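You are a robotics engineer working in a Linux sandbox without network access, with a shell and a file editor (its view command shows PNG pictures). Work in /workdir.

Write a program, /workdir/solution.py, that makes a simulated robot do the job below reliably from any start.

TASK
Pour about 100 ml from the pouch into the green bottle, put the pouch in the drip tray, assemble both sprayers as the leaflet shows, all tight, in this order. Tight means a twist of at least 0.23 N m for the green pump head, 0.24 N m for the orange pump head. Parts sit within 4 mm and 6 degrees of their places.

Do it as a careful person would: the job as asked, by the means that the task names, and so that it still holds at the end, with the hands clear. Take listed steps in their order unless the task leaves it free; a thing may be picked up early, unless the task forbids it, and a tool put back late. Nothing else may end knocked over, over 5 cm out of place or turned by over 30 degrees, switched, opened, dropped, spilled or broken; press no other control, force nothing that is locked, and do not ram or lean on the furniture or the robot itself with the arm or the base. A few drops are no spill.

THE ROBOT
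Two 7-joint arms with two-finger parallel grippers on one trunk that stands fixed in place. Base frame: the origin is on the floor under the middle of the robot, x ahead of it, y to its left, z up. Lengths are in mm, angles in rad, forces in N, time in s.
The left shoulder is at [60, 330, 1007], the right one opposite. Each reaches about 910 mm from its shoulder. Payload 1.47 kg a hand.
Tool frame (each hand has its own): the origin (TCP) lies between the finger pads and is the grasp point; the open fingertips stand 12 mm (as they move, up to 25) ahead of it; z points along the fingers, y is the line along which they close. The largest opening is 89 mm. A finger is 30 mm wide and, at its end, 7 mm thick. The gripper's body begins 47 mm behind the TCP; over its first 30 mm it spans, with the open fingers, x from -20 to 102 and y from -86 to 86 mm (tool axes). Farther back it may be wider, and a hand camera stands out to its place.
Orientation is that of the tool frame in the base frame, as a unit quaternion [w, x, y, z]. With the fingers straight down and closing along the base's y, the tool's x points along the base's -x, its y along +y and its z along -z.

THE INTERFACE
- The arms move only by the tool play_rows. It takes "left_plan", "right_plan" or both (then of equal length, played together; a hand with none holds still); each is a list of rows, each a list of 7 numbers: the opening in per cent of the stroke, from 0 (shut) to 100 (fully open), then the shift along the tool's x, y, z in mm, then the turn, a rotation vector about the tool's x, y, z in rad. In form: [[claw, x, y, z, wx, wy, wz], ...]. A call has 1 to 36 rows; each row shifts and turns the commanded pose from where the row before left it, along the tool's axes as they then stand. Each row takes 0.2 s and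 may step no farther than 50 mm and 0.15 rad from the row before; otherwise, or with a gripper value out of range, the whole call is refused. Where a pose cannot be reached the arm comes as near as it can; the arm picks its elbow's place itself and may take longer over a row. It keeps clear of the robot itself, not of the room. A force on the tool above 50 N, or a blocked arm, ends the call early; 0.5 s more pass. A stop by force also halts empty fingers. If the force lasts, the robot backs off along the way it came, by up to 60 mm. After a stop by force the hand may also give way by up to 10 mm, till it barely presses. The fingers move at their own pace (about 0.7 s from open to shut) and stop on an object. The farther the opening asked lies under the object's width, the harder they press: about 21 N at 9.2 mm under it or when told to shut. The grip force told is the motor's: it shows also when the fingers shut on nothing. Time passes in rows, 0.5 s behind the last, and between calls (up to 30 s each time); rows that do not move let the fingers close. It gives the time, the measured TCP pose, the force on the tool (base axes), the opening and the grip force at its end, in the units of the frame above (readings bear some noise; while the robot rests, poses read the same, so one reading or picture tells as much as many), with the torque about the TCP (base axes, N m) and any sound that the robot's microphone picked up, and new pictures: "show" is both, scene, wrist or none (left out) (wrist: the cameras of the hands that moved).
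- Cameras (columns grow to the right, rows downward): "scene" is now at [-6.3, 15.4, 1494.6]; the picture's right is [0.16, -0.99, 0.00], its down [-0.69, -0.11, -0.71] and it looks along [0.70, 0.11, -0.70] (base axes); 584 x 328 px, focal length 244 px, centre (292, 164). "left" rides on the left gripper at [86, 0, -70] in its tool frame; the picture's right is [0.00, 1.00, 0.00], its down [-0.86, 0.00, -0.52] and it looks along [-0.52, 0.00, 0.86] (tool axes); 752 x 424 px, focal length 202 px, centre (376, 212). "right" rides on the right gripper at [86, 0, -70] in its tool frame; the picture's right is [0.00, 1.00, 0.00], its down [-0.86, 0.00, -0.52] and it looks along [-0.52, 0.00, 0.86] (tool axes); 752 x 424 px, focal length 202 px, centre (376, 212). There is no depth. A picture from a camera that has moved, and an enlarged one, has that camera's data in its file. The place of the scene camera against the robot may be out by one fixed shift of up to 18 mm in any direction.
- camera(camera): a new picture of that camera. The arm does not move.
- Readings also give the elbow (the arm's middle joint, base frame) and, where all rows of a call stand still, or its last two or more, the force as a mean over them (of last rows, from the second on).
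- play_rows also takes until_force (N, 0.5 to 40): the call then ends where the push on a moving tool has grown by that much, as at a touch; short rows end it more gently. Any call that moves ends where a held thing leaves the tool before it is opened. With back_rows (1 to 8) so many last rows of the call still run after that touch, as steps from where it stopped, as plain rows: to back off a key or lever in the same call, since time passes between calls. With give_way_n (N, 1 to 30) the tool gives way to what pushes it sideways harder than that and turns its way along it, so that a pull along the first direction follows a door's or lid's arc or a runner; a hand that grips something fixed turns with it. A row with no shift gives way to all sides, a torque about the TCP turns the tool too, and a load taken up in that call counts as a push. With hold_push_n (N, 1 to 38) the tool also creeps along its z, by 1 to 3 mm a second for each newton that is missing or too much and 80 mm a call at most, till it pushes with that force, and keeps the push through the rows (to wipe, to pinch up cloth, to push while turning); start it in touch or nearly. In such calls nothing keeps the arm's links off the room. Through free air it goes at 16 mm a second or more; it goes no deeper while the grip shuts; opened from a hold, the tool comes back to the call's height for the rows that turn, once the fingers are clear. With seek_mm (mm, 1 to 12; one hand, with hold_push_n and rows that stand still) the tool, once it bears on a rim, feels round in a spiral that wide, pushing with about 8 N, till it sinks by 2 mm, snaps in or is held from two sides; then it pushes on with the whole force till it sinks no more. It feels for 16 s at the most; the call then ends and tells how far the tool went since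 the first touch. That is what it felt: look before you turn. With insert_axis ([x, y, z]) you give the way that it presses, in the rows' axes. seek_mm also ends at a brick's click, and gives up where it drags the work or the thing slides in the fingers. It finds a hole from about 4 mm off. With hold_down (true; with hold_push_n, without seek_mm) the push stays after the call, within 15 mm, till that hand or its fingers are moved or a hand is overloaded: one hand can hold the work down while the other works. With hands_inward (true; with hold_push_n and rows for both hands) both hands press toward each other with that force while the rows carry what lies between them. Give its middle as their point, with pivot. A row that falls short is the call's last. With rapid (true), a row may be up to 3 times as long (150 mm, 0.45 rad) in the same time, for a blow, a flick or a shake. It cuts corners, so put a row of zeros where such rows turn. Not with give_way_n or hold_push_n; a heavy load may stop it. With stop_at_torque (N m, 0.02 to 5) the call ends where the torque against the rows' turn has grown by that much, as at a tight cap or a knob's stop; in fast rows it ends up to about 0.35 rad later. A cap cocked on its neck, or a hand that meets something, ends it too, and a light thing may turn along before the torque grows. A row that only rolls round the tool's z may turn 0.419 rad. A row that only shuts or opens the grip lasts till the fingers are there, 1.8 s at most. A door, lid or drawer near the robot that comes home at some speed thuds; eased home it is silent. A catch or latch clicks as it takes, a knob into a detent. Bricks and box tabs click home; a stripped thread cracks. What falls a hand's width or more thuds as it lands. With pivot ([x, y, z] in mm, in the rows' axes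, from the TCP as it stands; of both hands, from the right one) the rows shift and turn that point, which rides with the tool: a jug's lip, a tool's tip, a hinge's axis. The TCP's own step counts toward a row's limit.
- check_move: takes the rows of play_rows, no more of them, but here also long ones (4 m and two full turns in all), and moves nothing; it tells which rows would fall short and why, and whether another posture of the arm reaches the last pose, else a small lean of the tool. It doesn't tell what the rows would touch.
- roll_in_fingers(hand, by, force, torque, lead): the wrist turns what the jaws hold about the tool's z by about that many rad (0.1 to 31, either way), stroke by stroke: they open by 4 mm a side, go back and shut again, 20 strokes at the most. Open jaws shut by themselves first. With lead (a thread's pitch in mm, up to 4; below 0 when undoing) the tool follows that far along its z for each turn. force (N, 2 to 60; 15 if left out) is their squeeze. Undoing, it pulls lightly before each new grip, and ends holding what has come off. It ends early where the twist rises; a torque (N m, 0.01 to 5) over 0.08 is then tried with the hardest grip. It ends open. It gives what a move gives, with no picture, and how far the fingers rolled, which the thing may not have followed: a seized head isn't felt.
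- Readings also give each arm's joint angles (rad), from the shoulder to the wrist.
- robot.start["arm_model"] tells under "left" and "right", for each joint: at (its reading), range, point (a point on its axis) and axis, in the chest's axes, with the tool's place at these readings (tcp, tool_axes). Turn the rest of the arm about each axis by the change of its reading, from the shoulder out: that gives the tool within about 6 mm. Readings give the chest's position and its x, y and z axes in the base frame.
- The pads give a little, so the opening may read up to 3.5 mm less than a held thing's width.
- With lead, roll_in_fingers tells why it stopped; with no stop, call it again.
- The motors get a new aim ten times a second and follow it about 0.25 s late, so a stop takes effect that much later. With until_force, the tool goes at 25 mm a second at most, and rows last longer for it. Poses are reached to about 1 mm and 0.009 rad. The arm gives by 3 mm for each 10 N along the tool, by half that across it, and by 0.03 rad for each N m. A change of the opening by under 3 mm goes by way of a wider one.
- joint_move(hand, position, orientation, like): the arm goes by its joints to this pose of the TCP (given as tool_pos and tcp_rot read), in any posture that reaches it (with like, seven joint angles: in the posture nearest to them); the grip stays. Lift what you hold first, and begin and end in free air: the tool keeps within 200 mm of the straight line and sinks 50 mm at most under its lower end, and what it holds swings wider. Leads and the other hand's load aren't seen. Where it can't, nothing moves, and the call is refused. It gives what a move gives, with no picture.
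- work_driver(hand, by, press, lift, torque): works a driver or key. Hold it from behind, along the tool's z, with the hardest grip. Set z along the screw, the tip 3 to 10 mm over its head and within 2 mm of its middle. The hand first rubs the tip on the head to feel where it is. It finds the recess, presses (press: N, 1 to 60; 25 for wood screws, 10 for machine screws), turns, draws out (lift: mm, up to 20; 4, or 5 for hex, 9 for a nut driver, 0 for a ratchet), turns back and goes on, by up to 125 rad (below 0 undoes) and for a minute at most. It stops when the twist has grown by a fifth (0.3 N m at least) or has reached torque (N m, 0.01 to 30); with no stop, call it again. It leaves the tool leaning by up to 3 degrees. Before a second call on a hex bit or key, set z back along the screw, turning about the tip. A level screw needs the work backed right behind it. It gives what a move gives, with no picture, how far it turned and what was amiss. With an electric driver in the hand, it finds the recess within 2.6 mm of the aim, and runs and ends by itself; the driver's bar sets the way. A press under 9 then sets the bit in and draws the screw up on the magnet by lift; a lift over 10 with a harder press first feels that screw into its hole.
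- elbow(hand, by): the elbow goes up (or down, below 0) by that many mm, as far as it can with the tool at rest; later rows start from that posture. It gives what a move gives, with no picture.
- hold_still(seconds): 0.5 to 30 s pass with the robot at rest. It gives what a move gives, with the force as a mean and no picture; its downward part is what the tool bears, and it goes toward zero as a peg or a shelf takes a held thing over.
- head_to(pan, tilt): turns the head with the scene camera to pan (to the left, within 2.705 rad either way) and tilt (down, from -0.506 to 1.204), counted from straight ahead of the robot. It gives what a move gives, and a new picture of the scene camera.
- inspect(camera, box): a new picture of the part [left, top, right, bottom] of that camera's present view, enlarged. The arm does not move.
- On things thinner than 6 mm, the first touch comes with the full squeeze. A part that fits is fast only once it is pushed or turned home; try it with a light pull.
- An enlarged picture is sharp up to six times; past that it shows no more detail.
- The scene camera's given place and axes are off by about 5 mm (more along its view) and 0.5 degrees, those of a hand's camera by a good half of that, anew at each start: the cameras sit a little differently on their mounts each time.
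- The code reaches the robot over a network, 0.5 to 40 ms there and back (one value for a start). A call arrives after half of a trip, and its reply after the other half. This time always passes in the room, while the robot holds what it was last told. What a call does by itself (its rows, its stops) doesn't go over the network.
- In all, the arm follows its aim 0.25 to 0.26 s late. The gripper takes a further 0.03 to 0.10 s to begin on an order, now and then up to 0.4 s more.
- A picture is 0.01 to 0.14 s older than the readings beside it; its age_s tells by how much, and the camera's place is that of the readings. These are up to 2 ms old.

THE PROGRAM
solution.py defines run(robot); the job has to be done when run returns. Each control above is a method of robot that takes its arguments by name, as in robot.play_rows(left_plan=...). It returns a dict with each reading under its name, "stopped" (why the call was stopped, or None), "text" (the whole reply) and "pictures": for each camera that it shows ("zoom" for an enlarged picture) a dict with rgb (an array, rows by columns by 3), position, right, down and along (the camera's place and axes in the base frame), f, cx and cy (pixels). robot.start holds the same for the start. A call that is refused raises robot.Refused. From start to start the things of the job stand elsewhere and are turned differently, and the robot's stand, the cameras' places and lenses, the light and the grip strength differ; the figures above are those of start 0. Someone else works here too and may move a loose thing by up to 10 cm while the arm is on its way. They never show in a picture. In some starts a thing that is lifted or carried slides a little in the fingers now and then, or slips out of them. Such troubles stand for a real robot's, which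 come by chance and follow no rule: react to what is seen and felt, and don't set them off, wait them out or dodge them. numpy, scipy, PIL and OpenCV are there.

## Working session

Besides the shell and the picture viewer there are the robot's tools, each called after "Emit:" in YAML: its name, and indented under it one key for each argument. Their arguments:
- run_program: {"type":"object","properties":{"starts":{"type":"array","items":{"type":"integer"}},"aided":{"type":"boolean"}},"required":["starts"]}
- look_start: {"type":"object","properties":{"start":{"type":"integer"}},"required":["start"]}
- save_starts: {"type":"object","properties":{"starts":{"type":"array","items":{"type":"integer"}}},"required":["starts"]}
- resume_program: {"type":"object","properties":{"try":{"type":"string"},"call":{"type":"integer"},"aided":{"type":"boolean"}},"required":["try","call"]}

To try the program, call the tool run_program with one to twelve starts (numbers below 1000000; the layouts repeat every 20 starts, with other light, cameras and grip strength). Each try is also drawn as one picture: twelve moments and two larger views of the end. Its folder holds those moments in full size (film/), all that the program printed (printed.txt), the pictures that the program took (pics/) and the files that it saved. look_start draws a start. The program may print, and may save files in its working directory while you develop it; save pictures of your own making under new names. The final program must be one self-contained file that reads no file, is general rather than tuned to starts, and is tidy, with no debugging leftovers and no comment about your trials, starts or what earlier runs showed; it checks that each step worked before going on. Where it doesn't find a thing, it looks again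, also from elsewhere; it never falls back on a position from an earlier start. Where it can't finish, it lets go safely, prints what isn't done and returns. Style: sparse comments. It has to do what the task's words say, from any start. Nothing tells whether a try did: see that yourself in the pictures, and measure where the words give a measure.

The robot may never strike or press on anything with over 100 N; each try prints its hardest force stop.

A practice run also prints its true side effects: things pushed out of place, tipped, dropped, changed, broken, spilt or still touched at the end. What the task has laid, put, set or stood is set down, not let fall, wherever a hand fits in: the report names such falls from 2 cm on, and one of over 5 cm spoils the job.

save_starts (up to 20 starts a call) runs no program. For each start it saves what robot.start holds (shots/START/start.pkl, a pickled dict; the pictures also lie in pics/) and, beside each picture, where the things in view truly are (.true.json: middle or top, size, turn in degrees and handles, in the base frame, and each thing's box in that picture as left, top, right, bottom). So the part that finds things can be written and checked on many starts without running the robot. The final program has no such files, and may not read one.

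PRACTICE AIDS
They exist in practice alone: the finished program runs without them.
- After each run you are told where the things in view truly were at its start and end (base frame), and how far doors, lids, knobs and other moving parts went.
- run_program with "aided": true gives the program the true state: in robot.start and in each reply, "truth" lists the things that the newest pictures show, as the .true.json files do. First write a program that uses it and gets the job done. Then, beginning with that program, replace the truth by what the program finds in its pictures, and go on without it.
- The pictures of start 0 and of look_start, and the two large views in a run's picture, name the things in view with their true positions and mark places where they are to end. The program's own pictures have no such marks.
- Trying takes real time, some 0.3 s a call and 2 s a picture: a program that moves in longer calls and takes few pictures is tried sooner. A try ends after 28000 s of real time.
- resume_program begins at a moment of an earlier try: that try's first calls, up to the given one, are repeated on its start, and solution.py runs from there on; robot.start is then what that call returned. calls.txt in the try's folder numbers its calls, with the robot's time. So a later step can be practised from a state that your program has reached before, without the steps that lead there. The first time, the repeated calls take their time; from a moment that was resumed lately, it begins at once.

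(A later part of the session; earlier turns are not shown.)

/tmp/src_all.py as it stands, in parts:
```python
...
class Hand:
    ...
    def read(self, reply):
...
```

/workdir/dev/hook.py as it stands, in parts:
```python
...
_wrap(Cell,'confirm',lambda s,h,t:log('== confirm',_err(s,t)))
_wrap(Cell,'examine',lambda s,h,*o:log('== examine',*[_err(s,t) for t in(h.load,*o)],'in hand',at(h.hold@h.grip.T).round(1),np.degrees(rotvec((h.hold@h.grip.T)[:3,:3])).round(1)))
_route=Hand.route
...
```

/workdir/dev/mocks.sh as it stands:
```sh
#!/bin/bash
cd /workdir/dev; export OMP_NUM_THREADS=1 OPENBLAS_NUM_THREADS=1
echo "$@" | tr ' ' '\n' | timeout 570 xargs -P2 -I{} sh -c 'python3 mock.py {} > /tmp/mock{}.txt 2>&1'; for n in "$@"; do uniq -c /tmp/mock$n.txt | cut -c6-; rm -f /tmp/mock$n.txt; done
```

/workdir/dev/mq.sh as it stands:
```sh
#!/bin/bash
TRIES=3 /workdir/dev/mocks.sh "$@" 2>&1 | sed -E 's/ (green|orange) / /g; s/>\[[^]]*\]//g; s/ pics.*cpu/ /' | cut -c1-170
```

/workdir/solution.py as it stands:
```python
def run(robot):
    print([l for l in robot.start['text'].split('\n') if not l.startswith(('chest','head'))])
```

View /tmp/s.png

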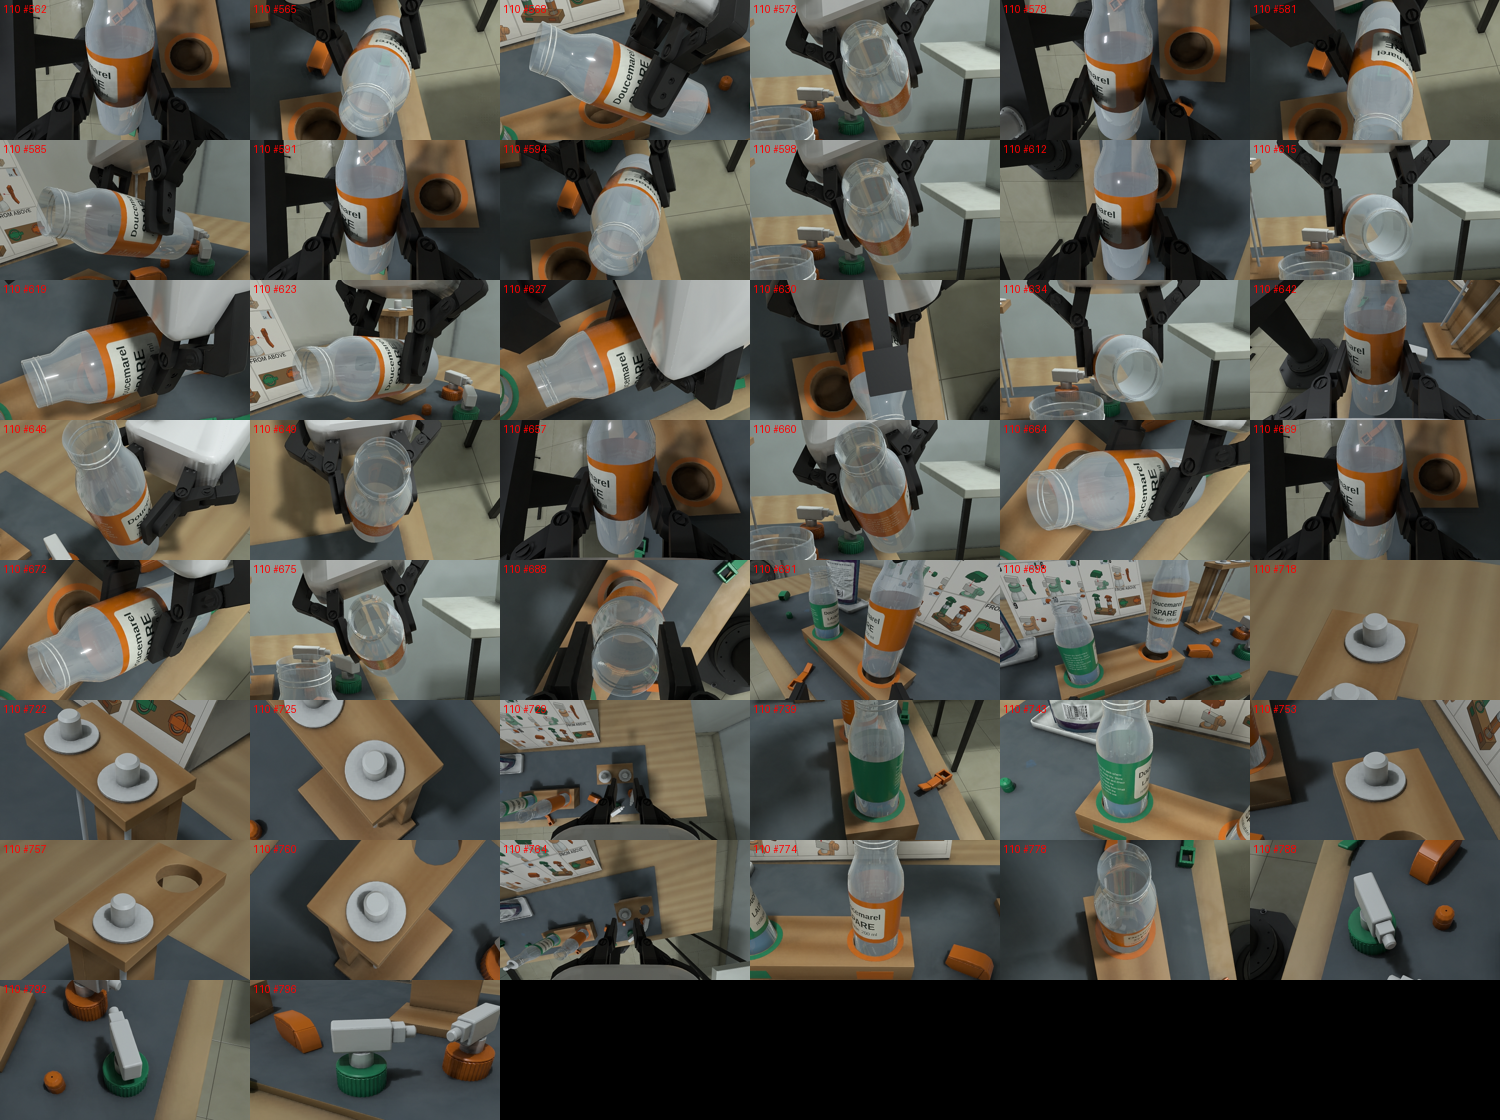

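```bash
cd /workdir; grep -hE "== examine (green|orange) bottle" runs/05[0-4]*/log.txt runs/04[5-9]*/log.txt 2>/dev/null| sed -E 's/== examine //; s/holder err.*in hand/H/; s/bottle err//; s/age [0-9]+//; s/ +/ /g' | cut -c1-100 | head -70; sleep 400; cat /tmp/mock[0-9]*.txt | sed -E 's/ (green|orange) / /g; s/>\[[^]]*\]//g; s/ pics.*cpu/ /' | cut -c1-170
```

```text
green [-1.1 0.6 -0.6 0. 0.2] tilt 0 H [-0.8 -0.1 0. ] [ 0. -0.2 0. ]
green [-1.3 -0.4 -0.4 0. 0.2] tilt 2 H [ 2.5 -0.1 0.5] [-0. -2. 0.]
orange [ 0.3 -0.1 0.3 0. -1.2] tilt 65 in hand [-0.5 -0. -0.1] [0. 1.2 0. ]
orange [ 1. 1. 0.5 0. -0.3] tilt 1 H [-1.1 0.3 0.6] [-0. 0.8 0. ]
green [-0.4 -0.1 -0.3 0. 0.2] tilt 0 H [ 0.5 -0. 0.9] [-0. 0.1 0. ]
orange [-0.6 0.7 1. 0. 0.1] tilt 85 in hand [1.9 0. 0. ] [-0. -0.1 0. ]
orange [-1.1 1.5 1. 0. 0.4] tilt 0 H [-1.3 -0. 0.2] [-0. -0.1 0. ]
green [ 0.4 -0. -0.3 0. -0.8] tilt 1 H [0.1 0.1 0.5] [0. 0.2 0. ]
green [-0.3 -0.1 -0.8 0. 0.4] tilt 0 in hand [ 1.1 -0. 0.3] [ 0. -0.4 -0. ]
green [-0.4 0.7 -0.5 0. 0.3] tilt 0 H [-1.2 0.1 0.5] [-0. 0.5 -0. ]
orange [-0.4 -1.3 0.2 0. -0.2] tilt 1 H [-0.5 0. -0.2] [-0. 0. -0.]
green [-0.7 -0.2 -0.9 0. 1. ] tilt 0 H [-1.1 -0.1 0.4] [ 0. 1. -0.]
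green [-0.7 0.5 -0.7 0. -2.5] tilt 3 H [-2.7 -0.2 0.4] [0. 0.8 0. ]
green [-1. 0.1 -0.3 0. -0.8] tilt 1 H [-0.5 -0.1 -0.4] [ 0. -0.5 0. ]
orange [-0.4 -0.4 -0.3 0. -0.9] tilt 1 H [ 0. 0.1 -1. ] [ 0. 0. -0.]
green [-0.9 0.3 0.7 0. 0.2] tilt 0 H [-0.1 -0. -0.4] [ 0. 0. -0.]
orange [ 0.3 0.8 -0.1 0. 0.2] tilt 0 H [ 0. -0. -0.3] [0. 0.1 0. ]
green [0.2 0. 0.6 0. 0.2] tilt 0 in hand [ 0.3 0. -0.7] [-0. 0.1 -0. ]
green [0. 0.7 0.8 0. 0. ] tilt 0 H [-0.6 -0. 0.4] [ 0. -0.1 0. ]
green [-0.7 -0.1 -0.2 0. 0.3] tilt 0 H [-0.6 -0. 0.4] [ 0. -0.1 -0. ]
orange [-0.1 -0.3 -0.3 0. 0.5] tilt 0 H [ 0.3 -0.1 0.4] [0. 0.3 0. ]
green [-1.2 -1. 0.6 0. -0.8] tilt 1 H [0.5 0. 0.7] [-0. -0.3 0. ]
orange [-0.4 -0.6 0. 0. -0.9] tilt 1 H [ 0.5 -0. -0.3] [ 0. -0. 0.]
green [-0.6 0.2 0.9 0. 0.3] tilt 0 in hand [-1.3 -0.2 0.3] [ 0. -0.1 -0. ]
green [-0.5 1.2 -0.3 0. 0.2] tilt 0 H [-0.4 -0. 0.2] [ 0. 0. -0.]
orange [-0.2 -0.4 -0.8 0. 0. ] tilt 58 in hand [-0. 0. 0.7] [0. 0.1 0. ]
orange [-0.6 0.4 -0.4 0. 0.4] tilt 0 H [-0.1 0. -0.3] [-0. -0.3 -0. ]
green [-0.1 -0.2 -0.3 0. 0.3] tilt 0 in hand [-0.3 -0. 0.1] [0. 0.3 0. ]
green [0. 0.2 0.4 0. 0.1] tilt 0 in hand [ 0.7 0. -0.6] [ 0. -0. -0.]
green [-0. 0.3 0.4 0. 0.4] tilt 0 H [-0.4 0. -0. ] [-0. 0.5 -0. ]
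orange [ 0.4 0.5 -0.7 0. -2.7] tilt 3 H [-1. -0. 0.3] [ 0. -0.4 0. ]
green [-0.8 -0.6 -0. 0. -0.7] tilt 1 H [ 0.4 -0.1 0.8] [ 0. -0.2 -0. ]
orange [-0.1 0.1 -1. 0. -0.7] tilt 1 H [ 0.7 -0.1 -1.4] [ 0. -0.1 -0. ]
green [ 0.4 -0.5 -0.3 0. -0.7] tilt 1 in hand [-0.2 -0. 0.4] [ 0. -0. 0.]
green [-0.4 0.7 -0.5 0. 0.2] tilt 0 H [-0.3 0.1 0.5] [-0. 0.1 -0. ]
orange [ 0.1 0.1 -0.1 0. 0.1] tilt 0 H [ 0.1 -0. 0.4] [0. 0.1 0. ]
green [-0. 0. -1.2 0. 0.4] tilt 0 H [-0.4 -0.1 0.3] [ 0. -0.2 0. ]
orange [-0.3 0.5 -1.4 0. 0.1] tilt 0 H [-1.4 0.1 1.7] [-0. -0. -0.]
green [-0.5 0.7 2. 0. -1.8] tilt 2 in hand [0.9 0.1 0.8] [-0. 0.1 -0. ]
green [ 0.6 -0.1 0.9 0. 0.3] tilt 0 in hand [-0.2 0. -1.2] [-0. 0.2 -0. ]
orange [0.6 0.1 1.1 0. 0.2] tilt 0 in hand [ 0.5 0.1 -1.5] [-0. -0.1 0. ]
green [-0.3 -0.5 0.6 0. 0.3] tilt 0 H [ 0.9 0.1 -0.5] [-0. 0.1 0. ]
orange [0.9 0. 0.7 0. 0.2] tilt 0 H [ 0.4 0. -0.3] [ 0. -0. -0.]
green [ 0.4 0.3 -0.4 0. -0.8] tilt 1 H [-0.8 0. 0.6] [-0. 0.2 -0. ]
orange [-0.1 0.5 0.2 0. 0.1] tilt 0 H [-0. -0. -0.] [0. 0. 0.]
green [-0. 0.3 0.3 0. -0.8] tilt 1 H [ 0.1 0. -0.5] [-0. -0. -0.]
orange [-0.5 -0. -0.8 0. 0.4] tilt 0 H [ 0.3 -0.1 0.3] [ 0. -0.1 -0. ]
green [-0.1 0.1 -0.2 0. 0.2] tilt 0 in hand [ 0.8 0. -0.5] [ 0. -0.2 -0. ]
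green [ 0.6 -0.3 -0.4 0. 0. ] tilt 0 H [-0.6 -0.1 -1.1] [ 0. -0. 0.]
orange [-0.2 -0.4 0.1 0. -0.8] tilt 1 H [-0.6 -0.1 -1.4] [ 0. -0.2 -0. ]
green [-0.6 1.1 0.7 0. -0.8] tilt 1 H [-0.6 0.2 0.4] [-0. -0.2 -0. ]
orange [0.9 0.1 0.1 0. 0.4] tilt 0 H [ 0.3 -0.1 -0.1] [0. 0.4 0. ]
green [-1.6 -0.5 0.4 0. -0.8] tilt 1 in hand [ 0.8 -0.1 -0.2] [0. 0. 0.]
green [-0.7 -0.1 -0. 0. -0.8] tilt 1 H [ 0.9 0.1 -1.5] [-0. 0.2 -0. ]
orange [-0.8 0.7 -1.3 0. 0.1] tilt 0 H [-0.3 -0. 0.9] [ 0. -0.1 0. ]
green [ 0.9 -0.2 -0.7 0. 0.3] tilt 0 in hand [-0. 0. 1.2] [-0. 0.2 -0. ]
green [0.4 0.5 0.5 0. 0.2] tilt 0 H [-0.2 -0. -0.7] [ 0. -0. -0.]
orange [ 0.4 0.4 -1. 0. -0.8] tilt 1 H [-0.3 -0. -0.7] [0. 0. 0.]
green [-0.4 0.4 -0.5 0. 0.2] tilt 0 H [-0.3 -0. 0.7] [ 0. -0.1 -0. ]
orange [ 0.2 -0.2 -0.3 0. 0.4] tilt 0 H [ 0.2 -0. -1.3] [ 0. -0.3 0. ]
green [-0.2 0.2 -0.6 0. 0.3] tilt 0 H [-0. -0. -1.3] [ 0. -0.3 0. ]
orange [-0.1 0.7 -1. 0. 0.2] tilt 0 H [-1.7 0. 0.5] [-0. 0.1 -0. ]
green [ 0.5 -0.6 0.7 0. 0.3] tilt 0 in hand [1. 0. 0.6] [-0. -0. -0.]
green [ 0.7 -0.1 0.4 0. 0.1] tilt 0 in hand [-0.2 0. -0.5] [-0. -0.1 -0. ]
orange [-0.2 -0.6 -0.8 0. 0.2] tilt 0 in hand [-0.4 -0. 0.8] [ 0. -0.1 0. ]
green [ 0.3 -0.5 0.8 0. 0.1] tilt 0 H [ 0.9 0.1 -1.8] [-0. 0. 0.]
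orange [-0.4 -0.1 -0.6 0. 0.1] tilt 0 H [0.6 0. 0.1] [-0. -0.1 -0. ]
green [-1. -0.2 -0.1 0. 0.3] tilt 0 H [-0.1 -0. -0.2] [ 0. -0.2 -0. ]
orange [ 0.1 -1. -0.8 0. 0.4] tilt 0 H [ 0.3 -0.1 0.6] [ 0. 0. -0.]
green [ 0.6 -0.7 3.2 0. -1. ] tilt 2 in hand [-2.1 0.2 2.4] [-0. -0.9 -0. ]
== 0: calls 937 t 1715  63 Pl1 pouch head holder hood trigger trigger
   UNSOUND right ['go', 'withdraw', 'let_go', 'swivel'] [0.01, 0.39, 0.51, 1.5, -0.2, 1.3, -2.99]
== 1: calls 1013 t 1873  127 bottle Pl2 pouch bottle nozzle holder head
== 11: calls 999 t 1848  55 nozzle Pl8 pouch Pl2 pouch head trigger trigger holder
== 15: calls 975 t 1798  53 Pl11 pouch Pl1 pouch head trigger holder head Sr7 stand nozzle Sr3 stand
== 16: calls 886 t 1613  56 Pl2 pouch nozzle holder nozzle
== 2: calls 964 t 1775  58 hood Pl1 pouch trigger holder nozzle head head trigger
== 3: calls 976 t 1787  52 trigger Pl1 pouch head nozzle holder head trigger
== 4: calls 947 t 1753  54 hood Pl10 pouch Pr4 pouch Pl1 pouch nozzle holder trigger
== 5: calls 1040 t 1913  61 Pl2 pouch Pl0 pouch bottle head nozzle trigger holder head head
== 6: calls 975 t 1793  51 trigger Pl3 pouch Pl1 pouch hood holder trigger nozzle
== 7: calls 926 t 1718  47 hood Pl1 pouch holder head
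== 8: calls 951 t 1733  42 head bottle Pl1 pouch bottle holder
== 9: calls 935 t 1732  76 Pl1 pouch trigger holder hood nozzle
```

```bash
cd /workdir; cat /tmp/bg/all.txt | cut -c1-200 | tail -40; cat dev/mq.sh
```

```text
#!/bin/bash
TRIES=3 /workdir/dev/mocks.sh "$@" 2>&1 | sed -E 's/ (green|orange) / /g; s/>\[[^]]*\]//g; s/ pics.*cpu/ /' | cut -c1-170
```

```bash
cd /workdir; ls -la /tmp/bg/ | tail; ps aux | grep -c mock; cat dev/mocks.sh; nproc
```

```text
-rw-r--r-- 1 agent agent  274 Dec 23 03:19 61.txt
-rw-r--r-- 1 agent agent  224 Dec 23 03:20 62.txt
-rw-r--r-- 1 agent agent  231 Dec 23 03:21 63.txt
-rw-r--r-- 1 agent agent  201 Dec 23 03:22 64.txt
-rw-r--r-- 1 agent agent  205 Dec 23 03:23 65.txt
-rw-r--r-- 1 agent agent  224 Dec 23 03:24 66.txt
-rw-r--r-- 1 agent agent  201 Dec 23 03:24 67.txt
-rw-r--r-- 1 agent agent  163 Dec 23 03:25 68.txt
-rw-r--r-- 1 agent agent  129 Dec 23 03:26 69.txt
-rw-r--r-- 1 agent agent    0 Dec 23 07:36 all.txt
8
#!/bin/bash
cd /workdir/dev; export OMP_NUM_THREADS=1 OPENBLAS_NUM_THREADS=1
echo "$@" | tr ' ' '\n' | timeout 570 xargs -P2 -I{} sh -c 'python3 mock.py {} > /tmp/mock{}.txt 2>&1'; for n in "$@"; do uniq -c /tmp/mock$n.txt | cut -c6-; rm -f /tmp/mock$n.txt; done
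2
```

```bash
cd /workdir; ps aux | grep mock | head; ls -la /tmp/mock*.txt; sleep 45; cat /tmp/bg/all.txt
```

```text
agent    15701  0.0  0.1   5260  4204 ?        S    07:36   0:00 /bin/bash /workdir/dev/mocks.sh 11 15 16 9 0 1 2 3 4 5 6 7 8 10 12 13 14 17 18 19
agent    15706  0.0  0.0   7696  3300 ?        S    07:36   0:00 timeout 570 xargs -P2 -I{} sh -c python3 mock.py {} > /tmp/mock{}.txt 2>&1
agent    15707  0.0  0.0   3660  2404 ?        S    07:36   0:00 xargs -P2 -I{} sh -c python3 mock.py {} > /tmp/mock{}.txt 2>&1
agent    15851  0.0  0.1   5260  4184 ?        S    07:44   0:00 sh -c python3 mock.py 12 > /tmp/mock12.txt 2>&1
agent    15863  0.0  0.1   5260  4140 ?        S    07:44   0:00 sh -c python3 mock.py 13 > /tmp/mock13.txt 2>&1
agent    15912  0.0  0.0   4320  2644 ?        S    07:45   0:00 grep mock
-rw-r--r-- 1 agent agent 180 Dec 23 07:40 /tmp/mock0.txt
-rw-r--r-- 1 agent agent 275 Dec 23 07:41 /tmp/mock1.txt
-rw-r--r-- 1 agent agent 244 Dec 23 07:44 /tmp/mock10.txt
-rw-r--r-- 1 agent agent 203 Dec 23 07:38 /tmp/mock11.txt
-rw-r--r-- 1 agent agent   0 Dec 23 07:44 /tmp/mock12.txt
-rw-r--r-- 1 agent agent   0 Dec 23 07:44 /tmp/mock13.txt
-rw-r--r-- 1 agent agent 244 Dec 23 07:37 /tmp/mock15.txt
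-rw-r--r-- 1 agent agent 130 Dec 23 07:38 /tmp/mock16.txt
-rw-r--r-- 1 agent agent 223 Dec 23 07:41 /tmp/mock2.txt
-rw-r--r-- 1 agent agent 203 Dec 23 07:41 /tmp/mock3.txt
-rw-r--r-- 1 agent agent 196 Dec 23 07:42 /tmp/mock4.txt
-rw-r--r-- 1 agent agent 243 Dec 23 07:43 /tmp/mock5.txt
-rw-r--r-- 1 agent agent 199 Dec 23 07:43 /tmp/mock6.txt
-rw-r--r-- 1 agent agent 130 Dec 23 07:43 /tmp/mock7.txt
-rw-r--r-- 1 agent agent 149 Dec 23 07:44 /tmp/mock8.txt
-rw-r--r-- 1 agent agent 151 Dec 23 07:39 /tmp/mock9.txt
-rw-r--r-- 1 agent agent 176 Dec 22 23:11 /tmp/mockall0.txt
-rw-r--r-- 1 agent agent 269 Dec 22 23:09 /tmp/mockall1.txt
-rw-r--r-- 1 agent agent 238 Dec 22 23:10 /tmp/mockall10.txt
-rw-r--r-- 1 agent agent 216 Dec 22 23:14 /tmp/mockall11.txt
-rw-r--r-- 1 agent agent 248 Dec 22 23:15 /tmp/mockall12.txt
-rw-r--r-- 1 agent agent 258 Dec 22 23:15 /tmp/mockall13.txt
-rw-r--r-- 1 agent agent 147 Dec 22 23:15 /tmp/mockall14.txt
-rw-r--r-- 1 agent agent 103 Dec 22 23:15 /tmp/mockall15.txt
-rw-r--r-- 1 agent agent 128 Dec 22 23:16 /tmp/mockall16.txt
-rw-r--r-- 1 agent agent 214 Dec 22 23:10 /tmp/mockall17.txt
-rw-r--r-- 1 agent agent 408 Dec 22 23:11 /tmp/mockall18.txt
-rw-r--r-- 1 agent agent 191 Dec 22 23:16 /tmp/mockall19.txt
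-rw-r--r-- 1 agent agent 224 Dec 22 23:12 /tmp/mockall2.txt
-rw-r--r-- 1 agent agent 386 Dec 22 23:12 /tmp/mockall3.txt
-rw-r--r-- 1 agent agent 221 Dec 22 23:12 /tmp/mockall4.txt
-rw-r--r-- 1 agent agent 235 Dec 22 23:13 /tmp/mockall5.txt
-rw-r--r-- 1 agent agent 294 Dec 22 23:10 /tmp/mockall6.txt
-rw-r--r-- 1 agent agent 139 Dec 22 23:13 /tmp/mockall7.txt
-rw-r--r-- 1 agent agent 158 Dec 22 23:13 /tmp/mockall8.txt
-rw-r--r-- 1 agent agent 147 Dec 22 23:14 /tmp/mockall9.txt
```

```bash
cd /workdir; sleep 20; cat /tmp/bg/all.txt | tail -22; dev/mq.sh 12 13 14 17 18 19
```

```text
uniq: /tmp/mock12.txt: No such file or directory
uniq: /tmp/mock13.txt: No such file or directory
 1 == 14: calls 967 t 1777  78 Pl4 pouch Pl1 pouch trigger holder head hood
 1 == 17: calls 1031 t 1907  70 Pl3 pouch Pl1 pouch bottle head holder trigger head head
 1 == 18: calls 947 t 1731  61 Pl3 pouch Pl1 pouch head holder trigger nozzle
 1 == 19: calls 994 t 1834  68 bottle Pl0 pouch bottle bottle holder trigger Sr3 stand nozzle Sr3 stand
```

```bash
cd /workdir; cat /tmp/bg/all.txt | cut -c1-150; cat dev/src/*.py > solution.py; python3 -c "import ast;ast.parse(open('solution.py').read())"; python3 -m pyflakes solution.py 2>&1 | head; wc -l solution.py; grep -n "open(\|truth\|hook" solution.py | head
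```

```text
 1 == 11: calls 999 t 1848  55 nozzle Pl8 pouch Pl2 pouch head trigger trigger holder
 1 == 15: calls 975 t 1798  53 Pl11 pouch Pl1 pouch head trigger holder head Sr7 stand nozzle Sr3 stand
 1 == 16: calls 886 t 1613  56 Pl2 pouch nozzle holder nozzle
 1 == 9: calls 935 t 1732  76 Pl1 pouch trigger holder hood nozzle
 1 == 0: calls 937 t 1715  63 Pl1 pouch head holder hood trigger trigger
 1    UNSOUND right ['go', 'withdraw', 'let_go', 'swivel'] [0.01, 0.39, 0.51, 1.5, -0.2, 1.3, -2.99]
 1 == 1: calls 1013 t 1873  127 bottle Pl2 pouch bottle nozzle holder head
 1 == 2: calls 964 t 1775  58 hood Pl1 pouch trigger holder nozzle head head trigger
 1 == 3: calls 976 t 1787  52 trigger Pl1 pouch head nozzle holder head trigger
 1 == 4: calls 947 t 1753  54 hood Pl10 pouch Pr4 pouch Pl1 pouch nozzle holder trigger
 1 == 5: calls 1040 t 1913  61 Pl2 pouch Pl0 pouch bottle head nozzle trigger holder head head
 1 == 6: calls 975 t 1793  51 trigger Pl3 pouch Pl1 pouch hood holder trigger nozzle
 1 == 7: calls 926 t 1718  47 hood Pl1 pouch holder head
 1 == 8: calls 951 t 1733  42 head bottle Pl1 pouch bottle holder
 1 == 10: calls 1134 t 2109  59 hood nozzle bottle Pl3 pouch Pl1 pouch head holder trigger head
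 1 == 14: calls 967 t 1777  65 Pl4 pouch Pl1 pouch trigger holder head hood
uniq: /tmp/mock19.txt: No such file or directory
python3.13: No module named pyflakes
2288 solution.py
```

```bash
cd /workdir; dev/mq.sh 12 13; rm -rf /tmp/src_060; cp -r dev/src /tmp/src_060; cp solution.py /tmp/solution_060.py
```

```text
 1 == 12: calls 1053 t 1964  62 hood bottle Pl3 pouch Pl1 pouch bottle holder trigger head head nozzle
 1 == 13: calls 1099 t 2057  73 Pl8 pouch Pl1 pouch head nozzle nozzle holder head head nozzle trigger hood
```

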